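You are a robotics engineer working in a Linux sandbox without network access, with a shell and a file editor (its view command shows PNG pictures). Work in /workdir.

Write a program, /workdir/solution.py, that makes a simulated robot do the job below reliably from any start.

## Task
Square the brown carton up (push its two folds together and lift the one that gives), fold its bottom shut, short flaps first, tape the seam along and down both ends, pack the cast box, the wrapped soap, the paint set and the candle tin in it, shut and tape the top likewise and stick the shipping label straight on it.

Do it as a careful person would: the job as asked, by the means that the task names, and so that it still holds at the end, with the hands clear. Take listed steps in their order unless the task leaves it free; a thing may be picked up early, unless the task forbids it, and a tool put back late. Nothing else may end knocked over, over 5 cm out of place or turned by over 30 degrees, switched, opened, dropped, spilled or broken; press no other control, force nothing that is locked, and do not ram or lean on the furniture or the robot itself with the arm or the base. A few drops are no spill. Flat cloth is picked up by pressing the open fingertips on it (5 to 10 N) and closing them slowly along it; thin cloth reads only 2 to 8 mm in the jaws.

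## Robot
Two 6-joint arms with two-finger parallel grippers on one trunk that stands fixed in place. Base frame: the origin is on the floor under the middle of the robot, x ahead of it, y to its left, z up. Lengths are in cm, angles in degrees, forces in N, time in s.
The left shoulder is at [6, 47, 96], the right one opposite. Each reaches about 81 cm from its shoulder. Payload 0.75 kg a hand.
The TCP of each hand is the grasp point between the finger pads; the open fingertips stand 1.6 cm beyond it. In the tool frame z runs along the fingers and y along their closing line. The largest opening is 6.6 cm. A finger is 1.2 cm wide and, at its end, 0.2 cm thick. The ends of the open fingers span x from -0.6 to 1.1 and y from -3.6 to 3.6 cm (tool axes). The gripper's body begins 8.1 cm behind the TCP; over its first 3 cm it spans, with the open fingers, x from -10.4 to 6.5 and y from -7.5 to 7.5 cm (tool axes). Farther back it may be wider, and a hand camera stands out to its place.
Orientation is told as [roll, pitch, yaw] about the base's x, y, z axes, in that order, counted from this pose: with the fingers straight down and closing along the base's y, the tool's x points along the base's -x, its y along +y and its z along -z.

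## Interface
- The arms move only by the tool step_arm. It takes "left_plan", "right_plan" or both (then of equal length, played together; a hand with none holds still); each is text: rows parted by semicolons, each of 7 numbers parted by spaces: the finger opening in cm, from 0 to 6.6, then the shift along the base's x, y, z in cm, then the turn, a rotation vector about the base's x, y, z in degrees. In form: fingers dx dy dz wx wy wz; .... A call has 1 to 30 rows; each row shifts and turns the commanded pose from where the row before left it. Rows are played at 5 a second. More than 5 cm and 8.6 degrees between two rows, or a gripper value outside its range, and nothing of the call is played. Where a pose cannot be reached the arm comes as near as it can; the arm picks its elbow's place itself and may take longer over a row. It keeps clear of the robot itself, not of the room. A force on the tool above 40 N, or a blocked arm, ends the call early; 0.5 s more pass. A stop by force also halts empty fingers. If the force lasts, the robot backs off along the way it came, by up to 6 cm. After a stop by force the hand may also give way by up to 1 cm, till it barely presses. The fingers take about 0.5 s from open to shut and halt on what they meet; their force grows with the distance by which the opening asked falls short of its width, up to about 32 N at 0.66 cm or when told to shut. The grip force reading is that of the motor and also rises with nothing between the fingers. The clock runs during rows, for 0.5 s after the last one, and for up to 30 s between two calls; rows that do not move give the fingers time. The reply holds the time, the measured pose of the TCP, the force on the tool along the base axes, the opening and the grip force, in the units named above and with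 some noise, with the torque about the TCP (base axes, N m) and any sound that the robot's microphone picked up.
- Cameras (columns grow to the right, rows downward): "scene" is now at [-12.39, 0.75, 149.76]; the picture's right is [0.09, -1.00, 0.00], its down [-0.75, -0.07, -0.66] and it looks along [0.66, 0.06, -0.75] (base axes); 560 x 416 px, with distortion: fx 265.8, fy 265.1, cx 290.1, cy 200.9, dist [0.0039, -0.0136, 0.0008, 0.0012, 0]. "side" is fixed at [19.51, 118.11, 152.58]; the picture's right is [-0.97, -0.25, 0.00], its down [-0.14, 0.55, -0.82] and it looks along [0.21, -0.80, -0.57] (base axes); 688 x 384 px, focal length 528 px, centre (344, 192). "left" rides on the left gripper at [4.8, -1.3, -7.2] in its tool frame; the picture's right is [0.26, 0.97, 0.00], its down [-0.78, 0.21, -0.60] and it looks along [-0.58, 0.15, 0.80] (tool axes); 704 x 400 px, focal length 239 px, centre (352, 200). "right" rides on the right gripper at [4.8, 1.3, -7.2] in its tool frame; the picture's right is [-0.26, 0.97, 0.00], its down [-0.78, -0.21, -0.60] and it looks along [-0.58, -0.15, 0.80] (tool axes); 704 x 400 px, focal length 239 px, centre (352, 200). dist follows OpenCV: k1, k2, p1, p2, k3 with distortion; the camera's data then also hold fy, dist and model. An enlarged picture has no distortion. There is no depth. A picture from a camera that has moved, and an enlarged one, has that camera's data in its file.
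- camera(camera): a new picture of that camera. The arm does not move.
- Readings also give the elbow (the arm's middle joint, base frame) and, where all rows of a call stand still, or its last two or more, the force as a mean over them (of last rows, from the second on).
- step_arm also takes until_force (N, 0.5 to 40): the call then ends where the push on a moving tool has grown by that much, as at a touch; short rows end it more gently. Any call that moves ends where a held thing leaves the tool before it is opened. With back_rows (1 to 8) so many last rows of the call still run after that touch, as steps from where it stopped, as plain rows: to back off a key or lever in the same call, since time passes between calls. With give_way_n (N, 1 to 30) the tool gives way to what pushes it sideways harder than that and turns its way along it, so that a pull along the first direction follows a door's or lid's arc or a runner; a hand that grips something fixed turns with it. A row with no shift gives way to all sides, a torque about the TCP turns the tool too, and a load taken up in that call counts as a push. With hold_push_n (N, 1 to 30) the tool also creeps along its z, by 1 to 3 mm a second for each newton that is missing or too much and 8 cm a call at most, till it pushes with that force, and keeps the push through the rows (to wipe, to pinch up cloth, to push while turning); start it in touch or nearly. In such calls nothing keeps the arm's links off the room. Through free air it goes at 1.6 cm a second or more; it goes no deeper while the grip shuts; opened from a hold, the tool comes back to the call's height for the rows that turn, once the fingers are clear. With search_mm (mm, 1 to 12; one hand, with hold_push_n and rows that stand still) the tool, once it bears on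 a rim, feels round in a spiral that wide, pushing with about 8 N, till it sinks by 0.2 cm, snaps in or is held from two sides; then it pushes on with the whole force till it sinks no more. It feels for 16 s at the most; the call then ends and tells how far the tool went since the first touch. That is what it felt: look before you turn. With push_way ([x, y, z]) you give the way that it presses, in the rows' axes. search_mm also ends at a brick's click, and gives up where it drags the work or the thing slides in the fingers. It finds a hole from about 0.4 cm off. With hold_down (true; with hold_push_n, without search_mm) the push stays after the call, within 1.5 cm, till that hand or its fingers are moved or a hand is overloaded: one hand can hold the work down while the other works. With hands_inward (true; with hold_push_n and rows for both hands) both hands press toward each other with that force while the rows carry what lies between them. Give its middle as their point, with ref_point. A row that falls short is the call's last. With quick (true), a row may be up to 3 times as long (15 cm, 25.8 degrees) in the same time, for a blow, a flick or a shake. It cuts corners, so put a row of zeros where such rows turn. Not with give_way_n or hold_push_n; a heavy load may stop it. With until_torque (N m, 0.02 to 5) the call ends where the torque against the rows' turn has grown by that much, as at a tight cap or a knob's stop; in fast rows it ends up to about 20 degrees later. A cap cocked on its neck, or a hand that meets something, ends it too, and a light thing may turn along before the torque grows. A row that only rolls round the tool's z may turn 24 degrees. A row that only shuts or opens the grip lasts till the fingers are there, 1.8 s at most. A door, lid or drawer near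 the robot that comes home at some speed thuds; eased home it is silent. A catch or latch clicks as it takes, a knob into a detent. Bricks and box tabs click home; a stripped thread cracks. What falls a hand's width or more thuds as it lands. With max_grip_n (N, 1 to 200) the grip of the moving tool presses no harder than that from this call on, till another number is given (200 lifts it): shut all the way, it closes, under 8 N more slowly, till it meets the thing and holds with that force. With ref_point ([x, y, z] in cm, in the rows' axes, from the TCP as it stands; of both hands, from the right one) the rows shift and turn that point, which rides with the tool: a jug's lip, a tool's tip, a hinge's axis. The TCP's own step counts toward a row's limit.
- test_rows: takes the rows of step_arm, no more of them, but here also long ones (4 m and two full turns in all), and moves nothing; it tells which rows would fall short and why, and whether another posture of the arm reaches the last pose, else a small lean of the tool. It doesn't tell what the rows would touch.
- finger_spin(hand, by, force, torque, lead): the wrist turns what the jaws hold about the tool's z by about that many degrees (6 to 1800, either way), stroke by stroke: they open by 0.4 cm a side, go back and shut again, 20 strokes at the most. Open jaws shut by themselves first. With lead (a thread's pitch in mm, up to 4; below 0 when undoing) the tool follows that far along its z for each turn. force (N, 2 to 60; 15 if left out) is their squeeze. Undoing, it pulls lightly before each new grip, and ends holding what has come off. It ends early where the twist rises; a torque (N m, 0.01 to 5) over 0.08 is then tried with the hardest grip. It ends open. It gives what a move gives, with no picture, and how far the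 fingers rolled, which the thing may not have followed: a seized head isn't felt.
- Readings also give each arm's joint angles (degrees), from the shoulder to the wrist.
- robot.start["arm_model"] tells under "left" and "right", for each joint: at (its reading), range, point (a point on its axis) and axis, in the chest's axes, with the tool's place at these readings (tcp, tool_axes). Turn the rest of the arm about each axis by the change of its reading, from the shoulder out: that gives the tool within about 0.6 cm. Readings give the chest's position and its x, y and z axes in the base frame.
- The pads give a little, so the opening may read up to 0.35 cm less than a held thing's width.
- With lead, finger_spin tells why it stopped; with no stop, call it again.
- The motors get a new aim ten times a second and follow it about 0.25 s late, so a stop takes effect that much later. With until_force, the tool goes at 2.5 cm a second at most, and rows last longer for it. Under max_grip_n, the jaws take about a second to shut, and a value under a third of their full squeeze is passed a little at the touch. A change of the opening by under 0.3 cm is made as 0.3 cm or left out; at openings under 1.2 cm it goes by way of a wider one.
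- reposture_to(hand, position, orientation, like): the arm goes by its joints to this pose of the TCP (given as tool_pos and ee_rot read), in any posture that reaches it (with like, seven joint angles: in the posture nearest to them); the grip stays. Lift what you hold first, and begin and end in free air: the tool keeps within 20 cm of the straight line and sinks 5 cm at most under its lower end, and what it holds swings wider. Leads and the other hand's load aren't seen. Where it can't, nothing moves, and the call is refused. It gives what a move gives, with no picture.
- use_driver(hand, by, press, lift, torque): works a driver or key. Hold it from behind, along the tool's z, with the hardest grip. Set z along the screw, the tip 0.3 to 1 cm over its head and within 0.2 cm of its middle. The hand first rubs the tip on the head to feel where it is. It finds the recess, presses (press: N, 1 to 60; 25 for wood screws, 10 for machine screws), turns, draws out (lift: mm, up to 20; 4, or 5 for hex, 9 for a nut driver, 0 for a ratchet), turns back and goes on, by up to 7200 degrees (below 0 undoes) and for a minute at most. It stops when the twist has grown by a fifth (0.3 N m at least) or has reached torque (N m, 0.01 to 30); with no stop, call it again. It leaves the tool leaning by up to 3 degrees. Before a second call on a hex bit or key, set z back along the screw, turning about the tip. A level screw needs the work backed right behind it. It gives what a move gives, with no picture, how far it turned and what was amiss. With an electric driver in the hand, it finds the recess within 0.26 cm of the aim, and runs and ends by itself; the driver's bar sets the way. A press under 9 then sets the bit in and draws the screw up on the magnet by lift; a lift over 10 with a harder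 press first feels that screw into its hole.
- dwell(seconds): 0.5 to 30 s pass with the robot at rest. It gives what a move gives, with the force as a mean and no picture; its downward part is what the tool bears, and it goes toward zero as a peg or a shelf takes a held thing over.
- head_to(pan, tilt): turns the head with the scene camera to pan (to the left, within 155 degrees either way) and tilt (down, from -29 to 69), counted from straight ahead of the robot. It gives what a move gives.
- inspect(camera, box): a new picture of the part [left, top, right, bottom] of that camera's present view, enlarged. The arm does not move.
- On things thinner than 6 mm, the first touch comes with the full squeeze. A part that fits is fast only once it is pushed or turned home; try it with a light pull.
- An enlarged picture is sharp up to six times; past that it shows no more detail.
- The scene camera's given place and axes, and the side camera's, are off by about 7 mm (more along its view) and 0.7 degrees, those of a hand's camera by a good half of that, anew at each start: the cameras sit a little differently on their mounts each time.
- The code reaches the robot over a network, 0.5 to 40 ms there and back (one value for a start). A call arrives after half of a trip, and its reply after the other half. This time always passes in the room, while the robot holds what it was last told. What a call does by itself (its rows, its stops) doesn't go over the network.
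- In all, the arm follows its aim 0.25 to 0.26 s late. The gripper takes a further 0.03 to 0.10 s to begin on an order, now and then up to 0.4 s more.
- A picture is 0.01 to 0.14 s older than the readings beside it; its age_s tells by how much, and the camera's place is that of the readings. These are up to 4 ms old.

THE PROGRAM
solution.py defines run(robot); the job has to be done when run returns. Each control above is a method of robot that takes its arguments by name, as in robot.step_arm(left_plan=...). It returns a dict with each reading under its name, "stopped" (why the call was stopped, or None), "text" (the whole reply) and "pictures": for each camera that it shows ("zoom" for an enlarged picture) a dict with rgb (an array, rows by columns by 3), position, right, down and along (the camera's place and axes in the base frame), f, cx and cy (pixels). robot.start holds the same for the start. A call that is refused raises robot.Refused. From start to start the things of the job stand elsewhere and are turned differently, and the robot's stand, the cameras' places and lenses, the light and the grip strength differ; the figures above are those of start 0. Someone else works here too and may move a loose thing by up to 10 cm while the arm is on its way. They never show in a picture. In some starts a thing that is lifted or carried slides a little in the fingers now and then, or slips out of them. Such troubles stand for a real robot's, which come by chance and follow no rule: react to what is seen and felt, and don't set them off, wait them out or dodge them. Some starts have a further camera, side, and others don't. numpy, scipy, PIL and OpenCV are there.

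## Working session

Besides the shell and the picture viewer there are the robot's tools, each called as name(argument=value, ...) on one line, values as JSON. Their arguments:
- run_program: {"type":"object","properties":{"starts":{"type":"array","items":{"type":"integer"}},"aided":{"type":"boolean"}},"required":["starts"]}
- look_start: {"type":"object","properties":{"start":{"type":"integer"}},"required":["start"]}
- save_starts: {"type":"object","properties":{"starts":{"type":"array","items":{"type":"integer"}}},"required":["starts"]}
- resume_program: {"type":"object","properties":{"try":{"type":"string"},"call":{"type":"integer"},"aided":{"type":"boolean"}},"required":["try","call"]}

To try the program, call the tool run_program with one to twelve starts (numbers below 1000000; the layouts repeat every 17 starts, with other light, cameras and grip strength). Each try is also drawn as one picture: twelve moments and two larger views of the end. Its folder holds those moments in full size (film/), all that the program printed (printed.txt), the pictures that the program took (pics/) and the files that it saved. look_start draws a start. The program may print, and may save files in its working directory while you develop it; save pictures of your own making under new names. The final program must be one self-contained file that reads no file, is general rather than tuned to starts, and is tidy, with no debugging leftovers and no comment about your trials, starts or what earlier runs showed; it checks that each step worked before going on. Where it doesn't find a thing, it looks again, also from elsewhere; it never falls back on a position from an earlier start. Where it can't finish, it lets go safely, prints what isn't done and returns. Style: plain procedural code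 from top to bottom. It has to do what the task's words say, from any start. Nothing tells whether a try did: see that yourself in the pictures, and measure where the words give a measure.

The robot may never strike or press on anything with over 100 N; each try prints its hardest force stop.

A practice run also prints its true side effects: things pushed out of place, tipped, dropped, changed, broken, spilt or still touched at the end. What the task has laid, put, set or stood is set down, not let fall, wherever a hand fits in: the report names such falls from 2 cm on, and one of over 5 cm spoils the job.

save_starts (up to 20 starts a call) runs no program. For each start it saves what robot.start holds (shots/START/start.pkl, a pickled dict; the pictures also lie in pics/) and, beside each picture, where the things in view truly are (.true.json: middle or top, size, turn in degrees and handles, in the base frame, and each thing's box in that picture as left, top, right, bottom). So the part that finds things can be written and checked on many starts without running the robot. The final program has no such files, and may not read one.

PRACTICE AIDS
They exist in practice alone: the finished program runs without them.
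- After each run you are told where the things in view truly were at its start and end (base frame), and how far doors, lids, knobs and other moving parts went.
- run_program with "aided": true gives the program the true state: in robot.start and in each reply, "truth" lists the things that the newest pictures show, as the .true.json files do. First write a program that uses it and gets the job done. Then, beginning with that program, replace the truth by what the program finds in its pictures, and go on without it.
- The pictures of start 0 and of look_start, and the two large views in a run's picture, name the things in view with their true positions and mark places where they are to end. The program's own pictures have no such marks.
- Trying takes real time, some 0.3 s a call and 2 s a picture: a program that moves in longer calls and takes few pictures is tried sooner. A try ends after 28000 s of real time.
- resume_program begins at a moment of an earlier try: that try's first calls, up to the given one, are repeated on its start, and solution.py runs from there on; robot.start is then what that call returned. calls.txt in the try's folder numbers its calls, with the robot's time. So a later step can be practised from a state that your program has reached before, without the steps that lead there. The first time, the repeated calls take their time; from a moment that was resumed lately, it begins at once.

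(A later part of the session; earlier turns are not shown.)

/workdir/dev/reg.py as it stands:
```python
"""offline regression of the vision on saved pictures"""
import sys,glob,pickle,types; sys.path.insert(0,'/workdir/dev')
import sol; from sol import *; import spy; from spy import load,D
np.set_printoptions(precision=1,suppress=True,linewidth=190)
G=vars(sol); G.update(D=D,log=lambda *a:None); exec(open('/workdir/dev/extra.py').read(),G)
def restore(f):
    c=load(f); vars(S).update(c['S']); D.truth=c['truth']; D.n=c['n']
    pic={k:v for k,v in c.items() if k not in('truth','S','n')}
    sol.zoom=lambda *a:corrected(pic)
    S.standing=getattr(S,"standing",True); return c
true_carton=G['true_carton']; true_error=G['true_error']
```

View /workdir/v/a.png

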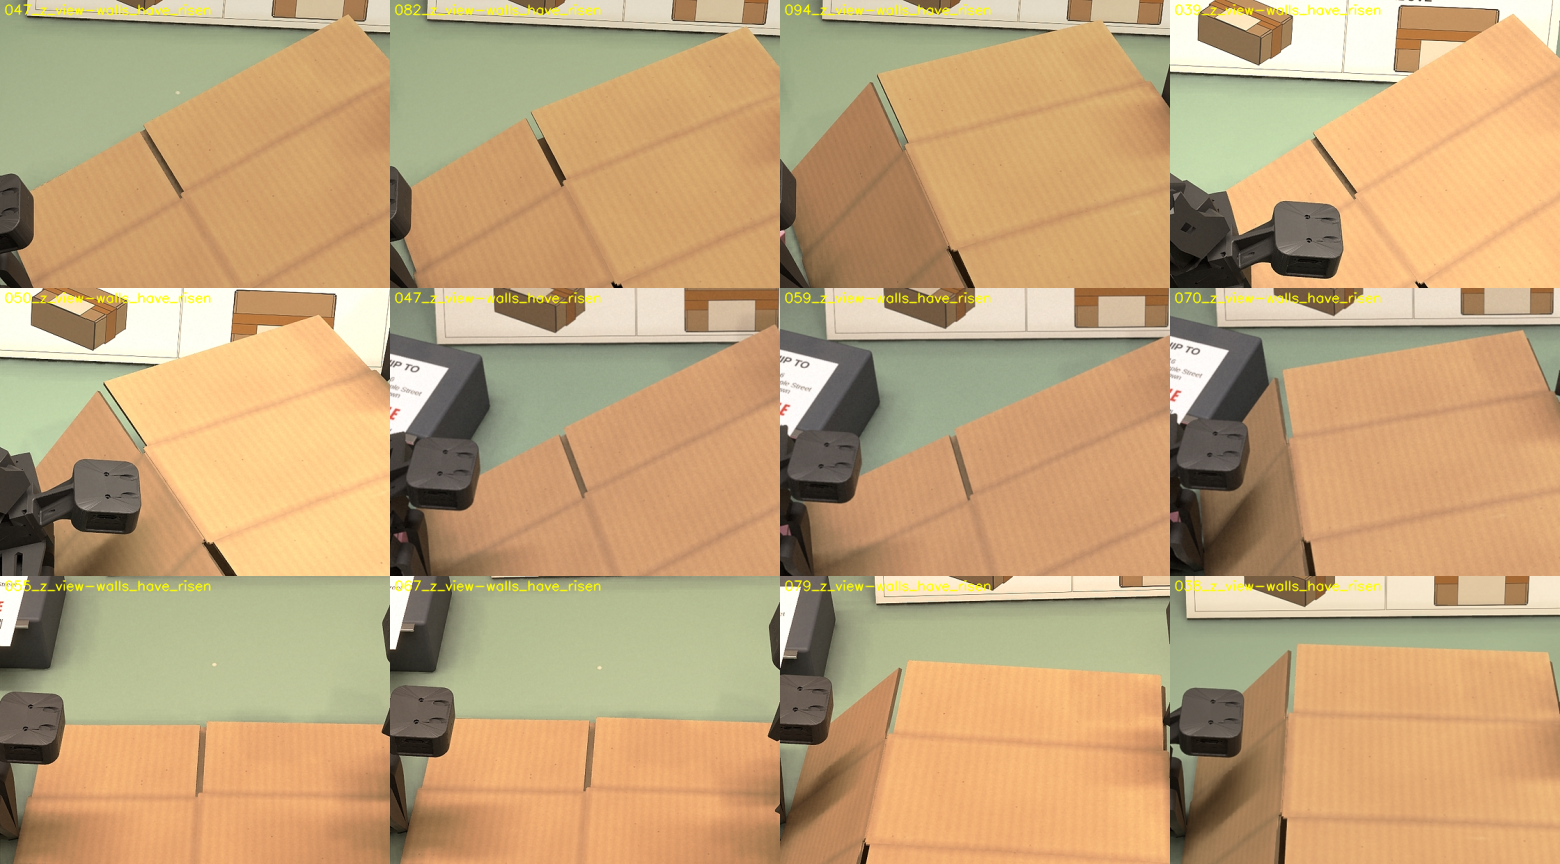

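```bash
cd /workdir && cat /tmp/r3.py; cat dev/world.py; cat dev/ed.py; cat build
```

```text
import sys; sys.path.insert(0,"/workdir/dev")
from reg import *
rng=np.random.default_rng(0); SET=[(0.5,0.1,0),(0.5,0.1,1),(0.5,0.3,1)]
kind=sys.argv[1]; R=[]
for f in sorted(glob.glob('/workdir/runs/08[12]*/my/*%s.png'%kind)):
    c=restore(f); pic=view_things((0,0,0),1); T=D.truth; row=[]
    if kind=='see_tube':
        t=T.get('brown carton'); lw=[v['now'] for n,v in T.items() if n.endswith('left wall') and 'now' in v]
        if not t or t['n']!=D.n or t['tilt']>5: continue
        ang=max(2,lw[0]) if lw else 2; tr=np.r_[t['centre'][:2],wrap(t['yaw']+90,180)]; shape=tube_shape(ang); args=(13,30)
    elif kind=='look_again':
        if not S.places: continue
        name=min(S.places,key=lambda n:np.linalg.norm(project(pic,spot(S.places[n],0,0,76))[0]-(280,207)))
        t=T.get(G['TN'].get(name,name))
        if not t or t['n']!=D.n: continue
        tr=np.r_[t['centre'][:2],t['yaw']+90*(name=='feeder')]; tr[2]=S.places[name][2]+wrap(tr[2]-S.places[name][2],180)*(name!='candle tin'); shape=SHAPES[name]; args=(2,min(8,LYING[name][2]))
    else:
        tr=true_carton()
        if tr is None or abs(T['brown carton']['tilt']-90)>3: continue
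        tr[2]=S.carton[2]+wrap(tr[2]-S.carton[2],180); shape=carton_shape(S.flaps); args=(11,15) if kind=='find_carton' else (3,8)
    near=tr+rng.uniform(-1,1,3)*(min(args[0]/2,4),min(args[0]/2,4),args[1]/3)
    for sol.HC,sol.HW,sol.RIM in SET:
        p,fit=locate(pic,shape,near,*args); row.append(np.r_[p-tr,fit])
    R.append((f[14:],np.array(row)))
runs={}
for f,r in R: runs.setdefault(f.split('/')[0],[]).append(r[0,:2])
bias={k:np.median(v,axis=0) if len(v)>3 else np.zeros(2) for k,v in runs.items()}
E=np.array([np.c_[np.hypot(*(r[:,:2]-bias[f.split('/')[0]]).T),abs(r[:,2]),r[:,3]] for f,r in R])
print(kind,len(R))
for i,s in enumerate(SET): print(s,'pos 50/90/97: %.2f %.2f %.2f'%tuple(np.percentile(E[:,i,0],[50,90,97])),'yaw %.1f %.1f %.1f'%tuple(np.percentile(E[:,i,1],[50,90,97])),'fit min/5/50 %.2f %.2f %.2f'%tuple(np.percentile(E[:,i,2],[0,5,50])))
k=0
for (f,r),e in zip(R,E):
    if (e[:,0].max()>1.2 or e[:,1].max()>5) and k<12: k+=1; print(f[:24],*['%.1f/%.0f/%.2f'%tuple(x) for x in e])
"""true layouts for offline planning"""
import sys,pickle,glob,time; sys.path.insert(0,'/workdir/dev')
import sol; from sol import *; from spy import load
np.set_printoptions(precision=1,suppress=True,linewidth=190)
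N={'feeder':'label feeder','tape gun':'red tape gun'}
def truths():
    try: return pickle.load(open('/workdir/dev/truths.pkl','rb'))
    except OSError: pass
    from layouts import things
    T={s:dict(things(s)) for s in range(17)}
    for f in glob.glob('/workdir/runs/06[34]_*/my/*survey*.pkl'): T[int(f.split('start')[1].split('/')[0])%17].update(pickle.load(open(f,'rb'))['truth'])
    pickle.dump(T,open('/workdir/dev/truths.pkl','wb')); return T
def setup(s):
    T=truths()[s]
    if s==16: T={'label feeder':dict(centre=[52,28],yaw=-90),'red tape gun':dict(centre=[48,-42],yaw=30),**T}
    pass; S.zero={h:np.zeros(6) for h in HANDS}; S.load={h:[] for h in HANDS}; S.places={}; S.taken=set(); S.blocks=dict(ROOM); S.width={h:OPEN for h in HANDS}
    for n in LYING:
        t=T.get(N.get(n,n))
        if t: note(n,np.r_[t['centre'][:2],t['yaw']+90*(n=='feeder')])
        else: print('no',n)
    foot=T['leaflet']['centre'][0]-10.5 if 'leaflet' in T else 62+14*(s==0); S.table_x=(32 if s==0 else 18,foot); S.blocks.update({('leaflet',i):((foot+20+3.8*i,T['leaflet']['centre'][1] if 'leaflet' in T else T['brown carton']['centre'][1]-5,0),20,25,top) for i,top in enumerate((80,86,92,101))})
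    t=T['brown carton']; S.carton=np.r_[t['centre'][:2],t['yaw']+90]
_c=sol.choose; ROOMS=[]
def ch(*a):
    r=_c(*a); ROOMS.append(r[1]); return r
sol.choose=ch
def why(steps,tag=''):
    for i,st in enumerate(steps):
        for h,pose in st.items():
            pts=hand_points(pose,OPEN,S.load[h]); c={k:clearance(pts,[b]) for k,b in S.blocks.items() if k not in('table','carton')}; k=min(c,key=c.get)
            q=inverse(h,pose); r=reach(h,pose)
            if c[k]<1.5 or r<6: print('    ',tag,i,h,'reach %.0f'%r,q.round(0) if r<6 else '',k,'%.1f'%c[k])
def whyf(points,places,tag=''):
    P=np.vstack([placed(points,p) for p in places]); c={k:clearance(P,[b]) for k,b in S.blocks.items() if k not in('table','carton')}; print('    ',tag,{k:round(float(v),1) for k,v in c.items() if v<2})

S.flaps=dict(hinge=BOTTOM_UP,short=0,left=0,right=0); S.slip=np.zeros(6)
def sub(f,a,b,n=1):
    p='/workdir/dev/src/'+f; s=open(p).read()
    assert s.count(a)>=1,(f,a[:60]); assert n==0 or s.count(a)==n,(f,a[:60],s.count(a)); open(p,'w').write(s.replace(a,b))
def fn(f,name,new):
    """replace a top-level function"""
    import re
    p='/workdir/dev/src/'+f; s=open(p).read(); m=re.search(r'^def %s\(.*?(?=^\S|\Z)'%name,s,re.S|re.M); assert m,name
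    open(p,'w').write(s[:m.start()]+(new.strip('\n')+'\n\n\n' if new.strip() else '')+s[m.end():])
#!/usr/bin/env python3
"""build [final] | build [RUN STEP] [-u LAST]; lines ending in #dev are dropped from the final"""
import sys,glob,pickle,os,re
os.chdir('/workdir'); a=sys.argv[1:]
src=''.join(open(f).read() for f in sorted(glob.glob('dev/src/*.py')))
clean=''.join(l for l in src.splitlines(True) if not l.rstrip().endswith('#dev')).rstrip()+'\n'
open('dev/sol.py','w').write(clean)
if a==['final']: open('solution.py','w').write(clean); compile(clean,'s','exec'); print('final',len(clean.splitlines()),'lines'); sys.exit()
until=None; resume=None
if '-u' in a: i=a.index('-u'); until=int(a[i+1]); a=a[:i]+a[i+2:]
if a:
    run=os.path.basename(sorted(glob.glob('runs/'+a[0]+('' if '_' in a[0] else '*')))[0]); resume=(run,int(a[1]))
    print('try',run,'call',pickle.load(open('runs/%s/ck/%02d.pkl'%resume,'rb'))['n'])
src+='\nimport sys; sys.path.insert(0,"/workdir/dev")\nfrom spy import log,st,D,flaps,drive\nexec(open("/workdir/dev/extra.py").read())\ndef run(robot): drive(robot,globals(),%r,%r)\n'%(resume,until)
compile(src,'s','exec'); open('solution.py','w').write(src)
```

```bash
cd /workdir && cat dev/src/85_pack.py dev/src/90_label.py
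```

```text
# ---------------------------------------------------------------- turning the carton over
DIAGONAL = 34.6  # degrees between the carton's length and the line through two opposite corners
GRIP_BEFORE, GRIP_AFTER, ALOFT = 84.3, 81.1, 96.0  # heights of that line
SHELL = sheet(22.6, 15.7, (TABLE - GRIP_BEFORE, 0, GRIP_AFTER - TABLE))


def rolled_axes(place, rolled):
    return rz(place[2]) @ turn(rolled * rz(-DIAGONAL)[:, 0])


def at_corners(place, z, dip, rolled=0, squeeze=1.2):
    """Open hands astride two opposite upright edges, the carton rolled about the line between them."""
    axes, inset = rolled_axes(place, rolled), 0.707 * (OPEN / 2 + squeeze)
    return {h: (spot(place, 0, 0, z) + axes @ (s * (11.3 - inset), -s * (7.85 - inset), 0),
                axes @ lean(45 + 90 * s, min(dip, 52.5 + 7.5 * s))) for h, s in SIDE.items()}


def lifting(middle, count):
    return [at_corners(S.carton + (middle - S.carton) * t, 87.5 + (ALOFT - 87.5) * t**0.6, 60 - 45 * t**3)
            for t in np.linspace(0, 1, count + 1)]


def rolling(middle, count):
    return [at_corners(middle, ALOFT, 15 * cos_sin(rolled)[0], rolled) for rolled in np.linspace(0, 180, count + 1)[1:]]


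def lowering(middle, end, dip, count):
    return [at_corners(middle + (end - middle) * min(1, 2 * t), ALOFT + (GRIP_AFTER + 1.6 - ALOFT) * t,
                       -15 - (dip - 15) * min(1, 2 * t), 180) for t in np.linspace(0, 1, count + 1)[1:]]


def upright_place(end):
    return end + (0, 0, 180 - 2 * DIAGONAL)


def plan_turning():
    def room_aloft(middle, least):
        swept = np.vstack([SHELL @ rolled_axes((0, 0, 0), rolled).T for rolled in range(0, 181, 30)]) + ALOFT * UP
        return least_of(least, lambda: slack(rolling(middle, 9)[::-1] + lifting(middle, 4)[1:], least),
                        lambda: floor_room(swept, [middle]))

    def room_below(option, least):
        end, dip = option
        leaving = at_corners(end, GRIP_AFTER + 8, -dip, 180, -3)
        return least_of(least, lambda: end[0] - S.table_x[0] - 10, lambda: floor_room(STANDING, [upright_place(end)]),
                        lambda: slack(lowering(middle, end, dip, 4)[::-1] + [leaving], least),
                        lambda: slack([pinching(upright_place(end))]))

    middle = choose(places_near(np.array([38, -6, 120]), range(100, 141, 10)), room_aloft)[0]
    return middle, *choose([(cost + 0.01 * abs(dip - 48), (end, dip)) for cost, end in places_near(middle, range(90, 141, 10))
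                            for dip in (36, 48, 60)], room_below)[0]


def roll_over():
    """Squeeze the carton between two corners and roll it over in the air."""
    S.width.update(left=OPEN, right=OPEN)
    come_to_carton(lambda place: at_corners(place, GRIP_BEFORE + 9, 60, squeeze=-3.5))
    S.flaps["hinge"] = UPRIGHT
    middle, end, dip = plan_turning()
    move(**at_corners(S.carton, GRIP_BEFORE, 60, squeeze=-2), cm=1.6)
    press(**at_corners(S.carton, GRIP_BEFORE, 60), cm=0.5)
    st('in')  #dev
    press(**per_hand(lifting(middle, 10)), cm=1.5)
    st('up')  #dev
    press(**per_hand(rolling(middle, 24)), cm=1.5, degrees=6)
    st('180')  #dev
    press(**per_hand(lowering(middle, end, dip, 10)), cm=1.2, degrees=4)
    press(**at_corners(end, GRIP_AFTER + 0.5, -dip, 180, 0.9), cm=0.3)
    st('down')  #dev
    press(**at_corners(end, GRIP_AFTER - 0.2, -dip, 180, -2), cm=0.5)
    move(**at_corners(end, GRIP_AFTER + 12, -dip, 180, -5))
    note_carton(upright_place(end), short=0, left=0, right=0)


def turn_over():
    for _ in range(3):
        roll_over()
        see_carton()
        if np.mean(tape_seen(BOTTOM_UP)) < 0.6:
            return
        note_carton(hinge=BOTTOM_UP, short=95, left=90, right=90)
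    raise Trouble("the carton does not turn over")


# ---------------------------------------------------------------- packing
# The hand, where a thing goes (u, v, height of its underside) and the hand's dip. All stay clear of the short flaps' swing.
BERTHS = {"lower": ("left", 2.5, 2.5, 74.6, 76), "upper": ("left", 1.1, 2.5, 77.4, 76),
          "candle tin": ("left", 2.0, -4.3, 74.6, 90), "paint set": ("right", -3.7, 0.6, 74.6, 88)}
PACKING_HEADINGS = range(150, 201, 10)
GRIP_DEPTH = 1.6
SPREAD_FLAP = grid(np.linspace(-11, 11, 9), (-14,), (UPRIGHT - 3.5,))


def spreading(place, angle):
    c, s = cos_sin(angle)
    return spot(place, 0, 5.5 * s - HALF_WIDTH, UPRIGHT + 0.35 + 5.5 * c), lean(place[2] + 90, 60)


def into_carton(place, name):
    """The way of a hand over a long flap, down the middle of the carton and aside to a thing's place."""
    h, u, v, base, dip = S.berths[name]
    z = base + GOODS[name][2] - GRIP_DEPTH
    way = [(0, -20, 95), (0, -9, 93.2), (0, -3, 89.5), (0, -0.5, 87)] if h == "left" else [(0, 14, 95), (0, 0.8, 94.5), (0, 0.5, 88)]
    way += [(u / 2, -2 if name == "candle tin" else 0, 84), (u, v, max(z, 76.5) + 3.3)]
    return [(spot(place, *point), lean(place[2] + 90, dip, 180)) for point in way + [(u, v, z)]]


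def jaw_width(name):
    return min(OPEN, GOODS[name][1] + 2.4)


def holds_on(name, place):
    """The best holds on a thing on the table, each with its hand's points and its room."""
    h, *_, dip = S.berths[name]
    point, holds = spot(place, 0, 0, TABLE + GOODS[name][2] - GRIP_DEPTH), []
    others = [block for key, block in S.blocks.items() if key not in ("table", "carton") and key[0] != name]
    for heading, slant, tilt in grid(range(0, 360, 30) if name == "candle tin" else (place[2], place[2] + 180),
                                     (0, -12, 14), range(-30, 31, 6)):
        pose = point, rz(heading) @ rx(tilt) @ lean(0, dip + slant, 180)
        points = hand_points(pose, jaw_width(name))
        room = min(reach(h, pose) / 4, reach(h, shifted(pose, 9 * UP)) / 4, clearance(points, others) + 0.5, 2)
        if points[16:, 0].min() > 17:
            holds.append((pose, points, room - 0.02 * abs(slant) - 0.05 * abs(tilt)))
    holds.sort(key=lambda hold: -hold[2])
    return list(islice((hold for hold in holds if hold[1][16:, 0].min() > 20 or clear_of_trunk(h, hold[0])), 8))


def best_hold(holds, place):
    """The best of some holds with the carton at a place, and its room."""
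    block = carton_block(place)
    return max(((pose, min(room, clearance(points, [block]))) for pose, points, room in holds), key=lambda pair: pair[1])


def picking_room(name):
    holds = holds_on(name, S.places[name])
    holds = [(pose, points, room + 2 - holds[0][2]) for pose, points, room in holds]
    return lambda place, least: best_hold(holds, place)[1]


def stowing_room(name):
    return lambda place, least: slack([{S.berths[name][0]: pose} for pose in into_carton(place, name)], least, left=5.5)


def spreading_room(place, least):
    return least_of(least, lambda: slack([{"left": spreading(place, angle)} for angle in (40, -120)], least, left=0),
                    lambda: floor_room(SPREAD_FLAP, [place]) + 1)


def first_and_later(first, *later):
    """The room for the next piece of work; it counts for more where the carton can stay for the later ones."""
    def room_of(place, least):
        room = first(place, least)
        if min(room, 2) > max(least, 1.3):
            room = min(room, max(1.3, least_of(1.3, *[lambda f=f: f(place, 1.3) for f in later])))
        return room

    return room_of


def spread_left_flap():
    """Bend the left flap outward, while the right hand holds the carton, to make room for the hands."""
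    S.width["left"] = 0
    travel(left=shifted(spreading(S.carton, 40), 8 * UP))
    move(left=spreading(S.carton, 40))
    press(left=[spreading(S.carton, angle) for angle in range(30, -121, -10)], cm=0.9)
    st('spread', 'left')  #dev
    press(left=[shifted(S.goal["left"], rz(S.carton[2]) @ way) for way in ((0, -4, 1.5), (0, -7, 9))], cm=1.2)
    note_carton(left=-61)


def pick_up(name):
    h, (length, width, height) = S.berths[name][0], GOODS[name]
    for _ in range(4):
        S.width[h] = jaw_width(name)
        come_to(name, lambda place: {h: shifted(best_hold(holds_on(name, place), S.carton)[0], 9 * UP)})
        hold = best_hold(holds_on(name, S.places[name]), S.carton)[0]
        arrive(**{h: backed(hold, GRIP_DEPTH + 1.5)})
        if press(**{h: hold}, cm=0.5) and behind(h)[2] < 0.7:
            jaws(force=15, **{h: 0})
            st('holds', h)  #dev
            if -0.7 < opening(h) - width < 1 and lift(9, h) and opening(h) > width - 0.7:
                S.load[h] = [(placed(cuboid(length, width, TABLE, TABLE + height), S.places[name]) - hold[0]) @ hold[1]]
                S.taken_from[h] = hold, 9
                forget(name)
                return
        st('missed', h)  #dev
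        jaws(**{h: jaw_width(name)})
        lift(6, h)
        park(h)
    raise Trouble("I cannot take hold of the " + name)


def stow(name):
    """Set the held thing down in the carton; tells whether it stayed in the hand and the carton in its place."""
    h, width = S.berths[name][0], GOODS[name][1]
    come_to_carton(lambda place: {h: into_carton(place, name)[0]})
    way, before = into_carton(S.carton, name), S.carton
    held = opening(h) > width - 0.7
    if held:
        if move(**{h: way[1:-1]}, cm=1.8):
            press(**{h: shifted(way[-1], -0.2 * UP)}, cm=0.5)
        st('set', h)  #dev
        held = opening(h) > width - 0.7
        jaws(**{h: min(OPEN, opening(h) + 1.1)})
        press(**{h: [shifted(S.goal[h], 2 * UP)] + way[-2::-1]}, cm=1.8)
    S.load[h] = []
    see_carton({"left": -61}, {"left": -30}, {"left": 0})
    return held and np.hypot(*(S.carton - before)[:2]) < 2.5


def pack_one(name, *later):
    """Pack a thing, again if it turns up outside; the carton is slid aside where it is in a hand's way."""
    picking, stowing = picking_room(name), stowing_room(name)
    if S.berths[name][0] == "left":
        if S.flaps["left"] > -45:
            shift_carton(place_for(spreading_room, PACKING_HEADINGS), spread_left_flap)
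        bring_carton(first_and_later(picking, stowing, *later), PACKING_HEADINGS)
        pick_up(name)
        bring_carton(first_and_later(stowing, *later), PACKING_HEADINGS)
    else:
        bring_carton(lambda place, least: min(picking(place, least), stowing(place, least)), PACKING_HEADINGS)
        pick_up(name)
    if not stow(name) and name in survey(LYING[name][0]):
        S.doubts.append("the %s may not lie well in the carton" % name)


def pack():
    """Pack the things, those near the carton first."""
    names = sorted(GOODS, key=lambda name: (name == "paint set", S.places[name][1]))
    S.berths = BERTHS | dict(zip([name for name in names if name not in BERTHS], (BERTHS["lower"], BERTHS["upper"])))
    note_carton(left=-61)
    rooms = [room(name) for name in names for room in (picking_room, stowing_room)]
    place = place_for(first_and_later(lambda p, least: min(spreading_room(p, least), max(rooms[0](p, least), 1)), *rooms), PACKING_HEADINGS)
    note_carton(left=0)
    shift_carton(place, spread_left_flap)
    for i, name in enumerate(names):
        for _ in range(3):
            if name in S.places:
                pack_one(name, *rooms[2 * i + 2:])
        if name in S.places:
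            raise Trouble("the %s slips out of the fingers" % name)
        S.taken.add(name)
    zoom(spot(S.carton, 0, 0, 82), 13); log(*['%s %s %.0f' % (n[:4], (np.array(D.truth[n]['centre']) - spot(true_carton(), 0, 0, 0)) @ rz(true_carton()[2]), D.truth[n]['tilt']) for n in S.taken if D.truth.get(n, {}).get('n') == D.n and true_carton() is not None])  #dev


# ---------------------------------------------------------------- the label
LID = UPRIGHT + 0.6
LABEL_ASIDE = -3.2
LABEL_EDGES = (LABEL_ASIDE - 3.8, LABEL_ASIDE + 3.8)
HELD_LABEL = [("white", np.vstack([grid((u,), LABEL_EDGES, (z,)) for u, z in ((5.5, 95.3), (0, 94), (-4.9, 91.1))]))]
STUCK_LABEL = [("white", grid((-5.7, 5.7), LABEL_EDGES, (LID,)))]


def at_label(place, depth, up=0):
    """The left fingers above and below the label's near edge, so deep along it."""
    return spot(place, depth - 8.3, 0, 81.6 + up), lean(place[2], 22, 90)


def laying_label(place, slope):
    """The left hand with the label's far end on the carton."""
    c, s = cos_sin(slope)
    return spot(place, 9.9 * c - 5.7, LABEL_ASIDE, LID + 0.1 + 9.9 * s), lean(place[2] + 180, 35, 90)


def on_label(place, u, height):
    return spot(place, u, LABEL_ASIDE, LID + height), lean(place[2] - 90, 65)


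def labelling_room(place, least):
    taking = np.vstack([hand_points(at_label(S.places["feeder"], *way), 3.5) for way in ((1.5, 0), (-3, 0), (-8.5, 4))])
    return least_of(least, lambda: clearance(taking, [(place, 11.3, 7.9, LID)]) + 0.5,
                    lambda: slack([{"left": laying_label(place, slope), "right": on_label(place, -4, 0)} for slope in (12, 60)], least))


def take_label():
    S.width["left"] = 3.5
    come_to("feeder", lambda place: {"left": at_label(place, -6, 7)})
    come_to("feeder", lambda place: {"left": at_label(place, -4, 1)})
    feeder = S.places["feeder"]
    arrive(left=at_label(feeder, -2.5, 0.2))
    press(left=at_label(feeder, 1.5), cm=0.7)
    jaws(left=0)
    st('label', 'left')  #dev
    press(left=[at_label(feeder, -0.5, 1), at_label(feeder, -8.5, 4)], cm=0.6)
    press(left=at_label(feeder, -10, 18), cm=1.5)
    S.load["left"], S.taken_from["left"] = [grid((-3.8, 3.8), (-2, 2), (5, 9.9))], (at_label(feeder, 1.5, 0.5), 14)


def see_label(shape, z):
    place, fit = locate(view(spot(S.carton, 0, LABEL_ASIDE, z), 11, "left"), shape, S.carton, 3, 24)
    log('  label', place - S.carton, '%.2f' % fit, D.truth.get('shipping label', {}).get('centre'), D.truth.get('shipping label', {}).get('yaw'), true_carton())  #dev
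    return place - S.carton if fit > 0.5 else None


def stick_label():
    for _ in range(3):
        take_label()
        travel(left=(spot(S.carton, 4, LABEL_ASIDE, 95), lean(S.carton[2] + 180, 8, 90)))
        askew = see_label(HELD_LABEL, 93)
        if askew is not None:
            break
        jaws(left=3.5)
        S.load["left"] = []
    else:
        raise Trouble("I cannot take the label")
    S.width["right"] = 2
    come_to_carton(lambda place: {"left": shifted(laying_label(place - askew, 48), 4 * UP),
                                  "right": shifted(on_label(place, -5, 7), rz(place[2]) @ (-3, 8, 0))})
    arrive(left=shifted(laying_label(S.carton - askew, 48), 1.5 * UP))
    press(left=[laying_label(S.carton - askew, slope) for slope in (48, 40, 30, 20, 12)], cm=0.7)
    move(right=[on_label(S.carton, -3.8, 5), on_label(S.carton, -3.8, 1.3)])
    press(right=on_label(S.carton, -3.8, 0), cm=0.4)
    st('pressed', 'right')  #dev
    jaws(left=1.5)
    S.load["left"] = []
    press(left=[shifted(S.goal["left"], rz(S.carton[2]) @ way) for way in ((4, 0, 0.5), (7, -3, 8))], cm=0.7)
    park("left")
    lift(1.5, "right")
    S.width["right"] = 3
    press(right=[on_label(across(S.carton, v), u, height) for u in (-2.8, 2.8) for v in (0, -2.5, 2.5)
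                 for height in (1.6, 0, 0, 1.6)], cm=0.9)
    lift(6, "right")
    see_carton()
    askew = see_label(STUCK_LABEL, LID)
    if askew is None or abs(askew[2]) > 8:
        S.doubts.append("the label may not lie straight on the carton")
```

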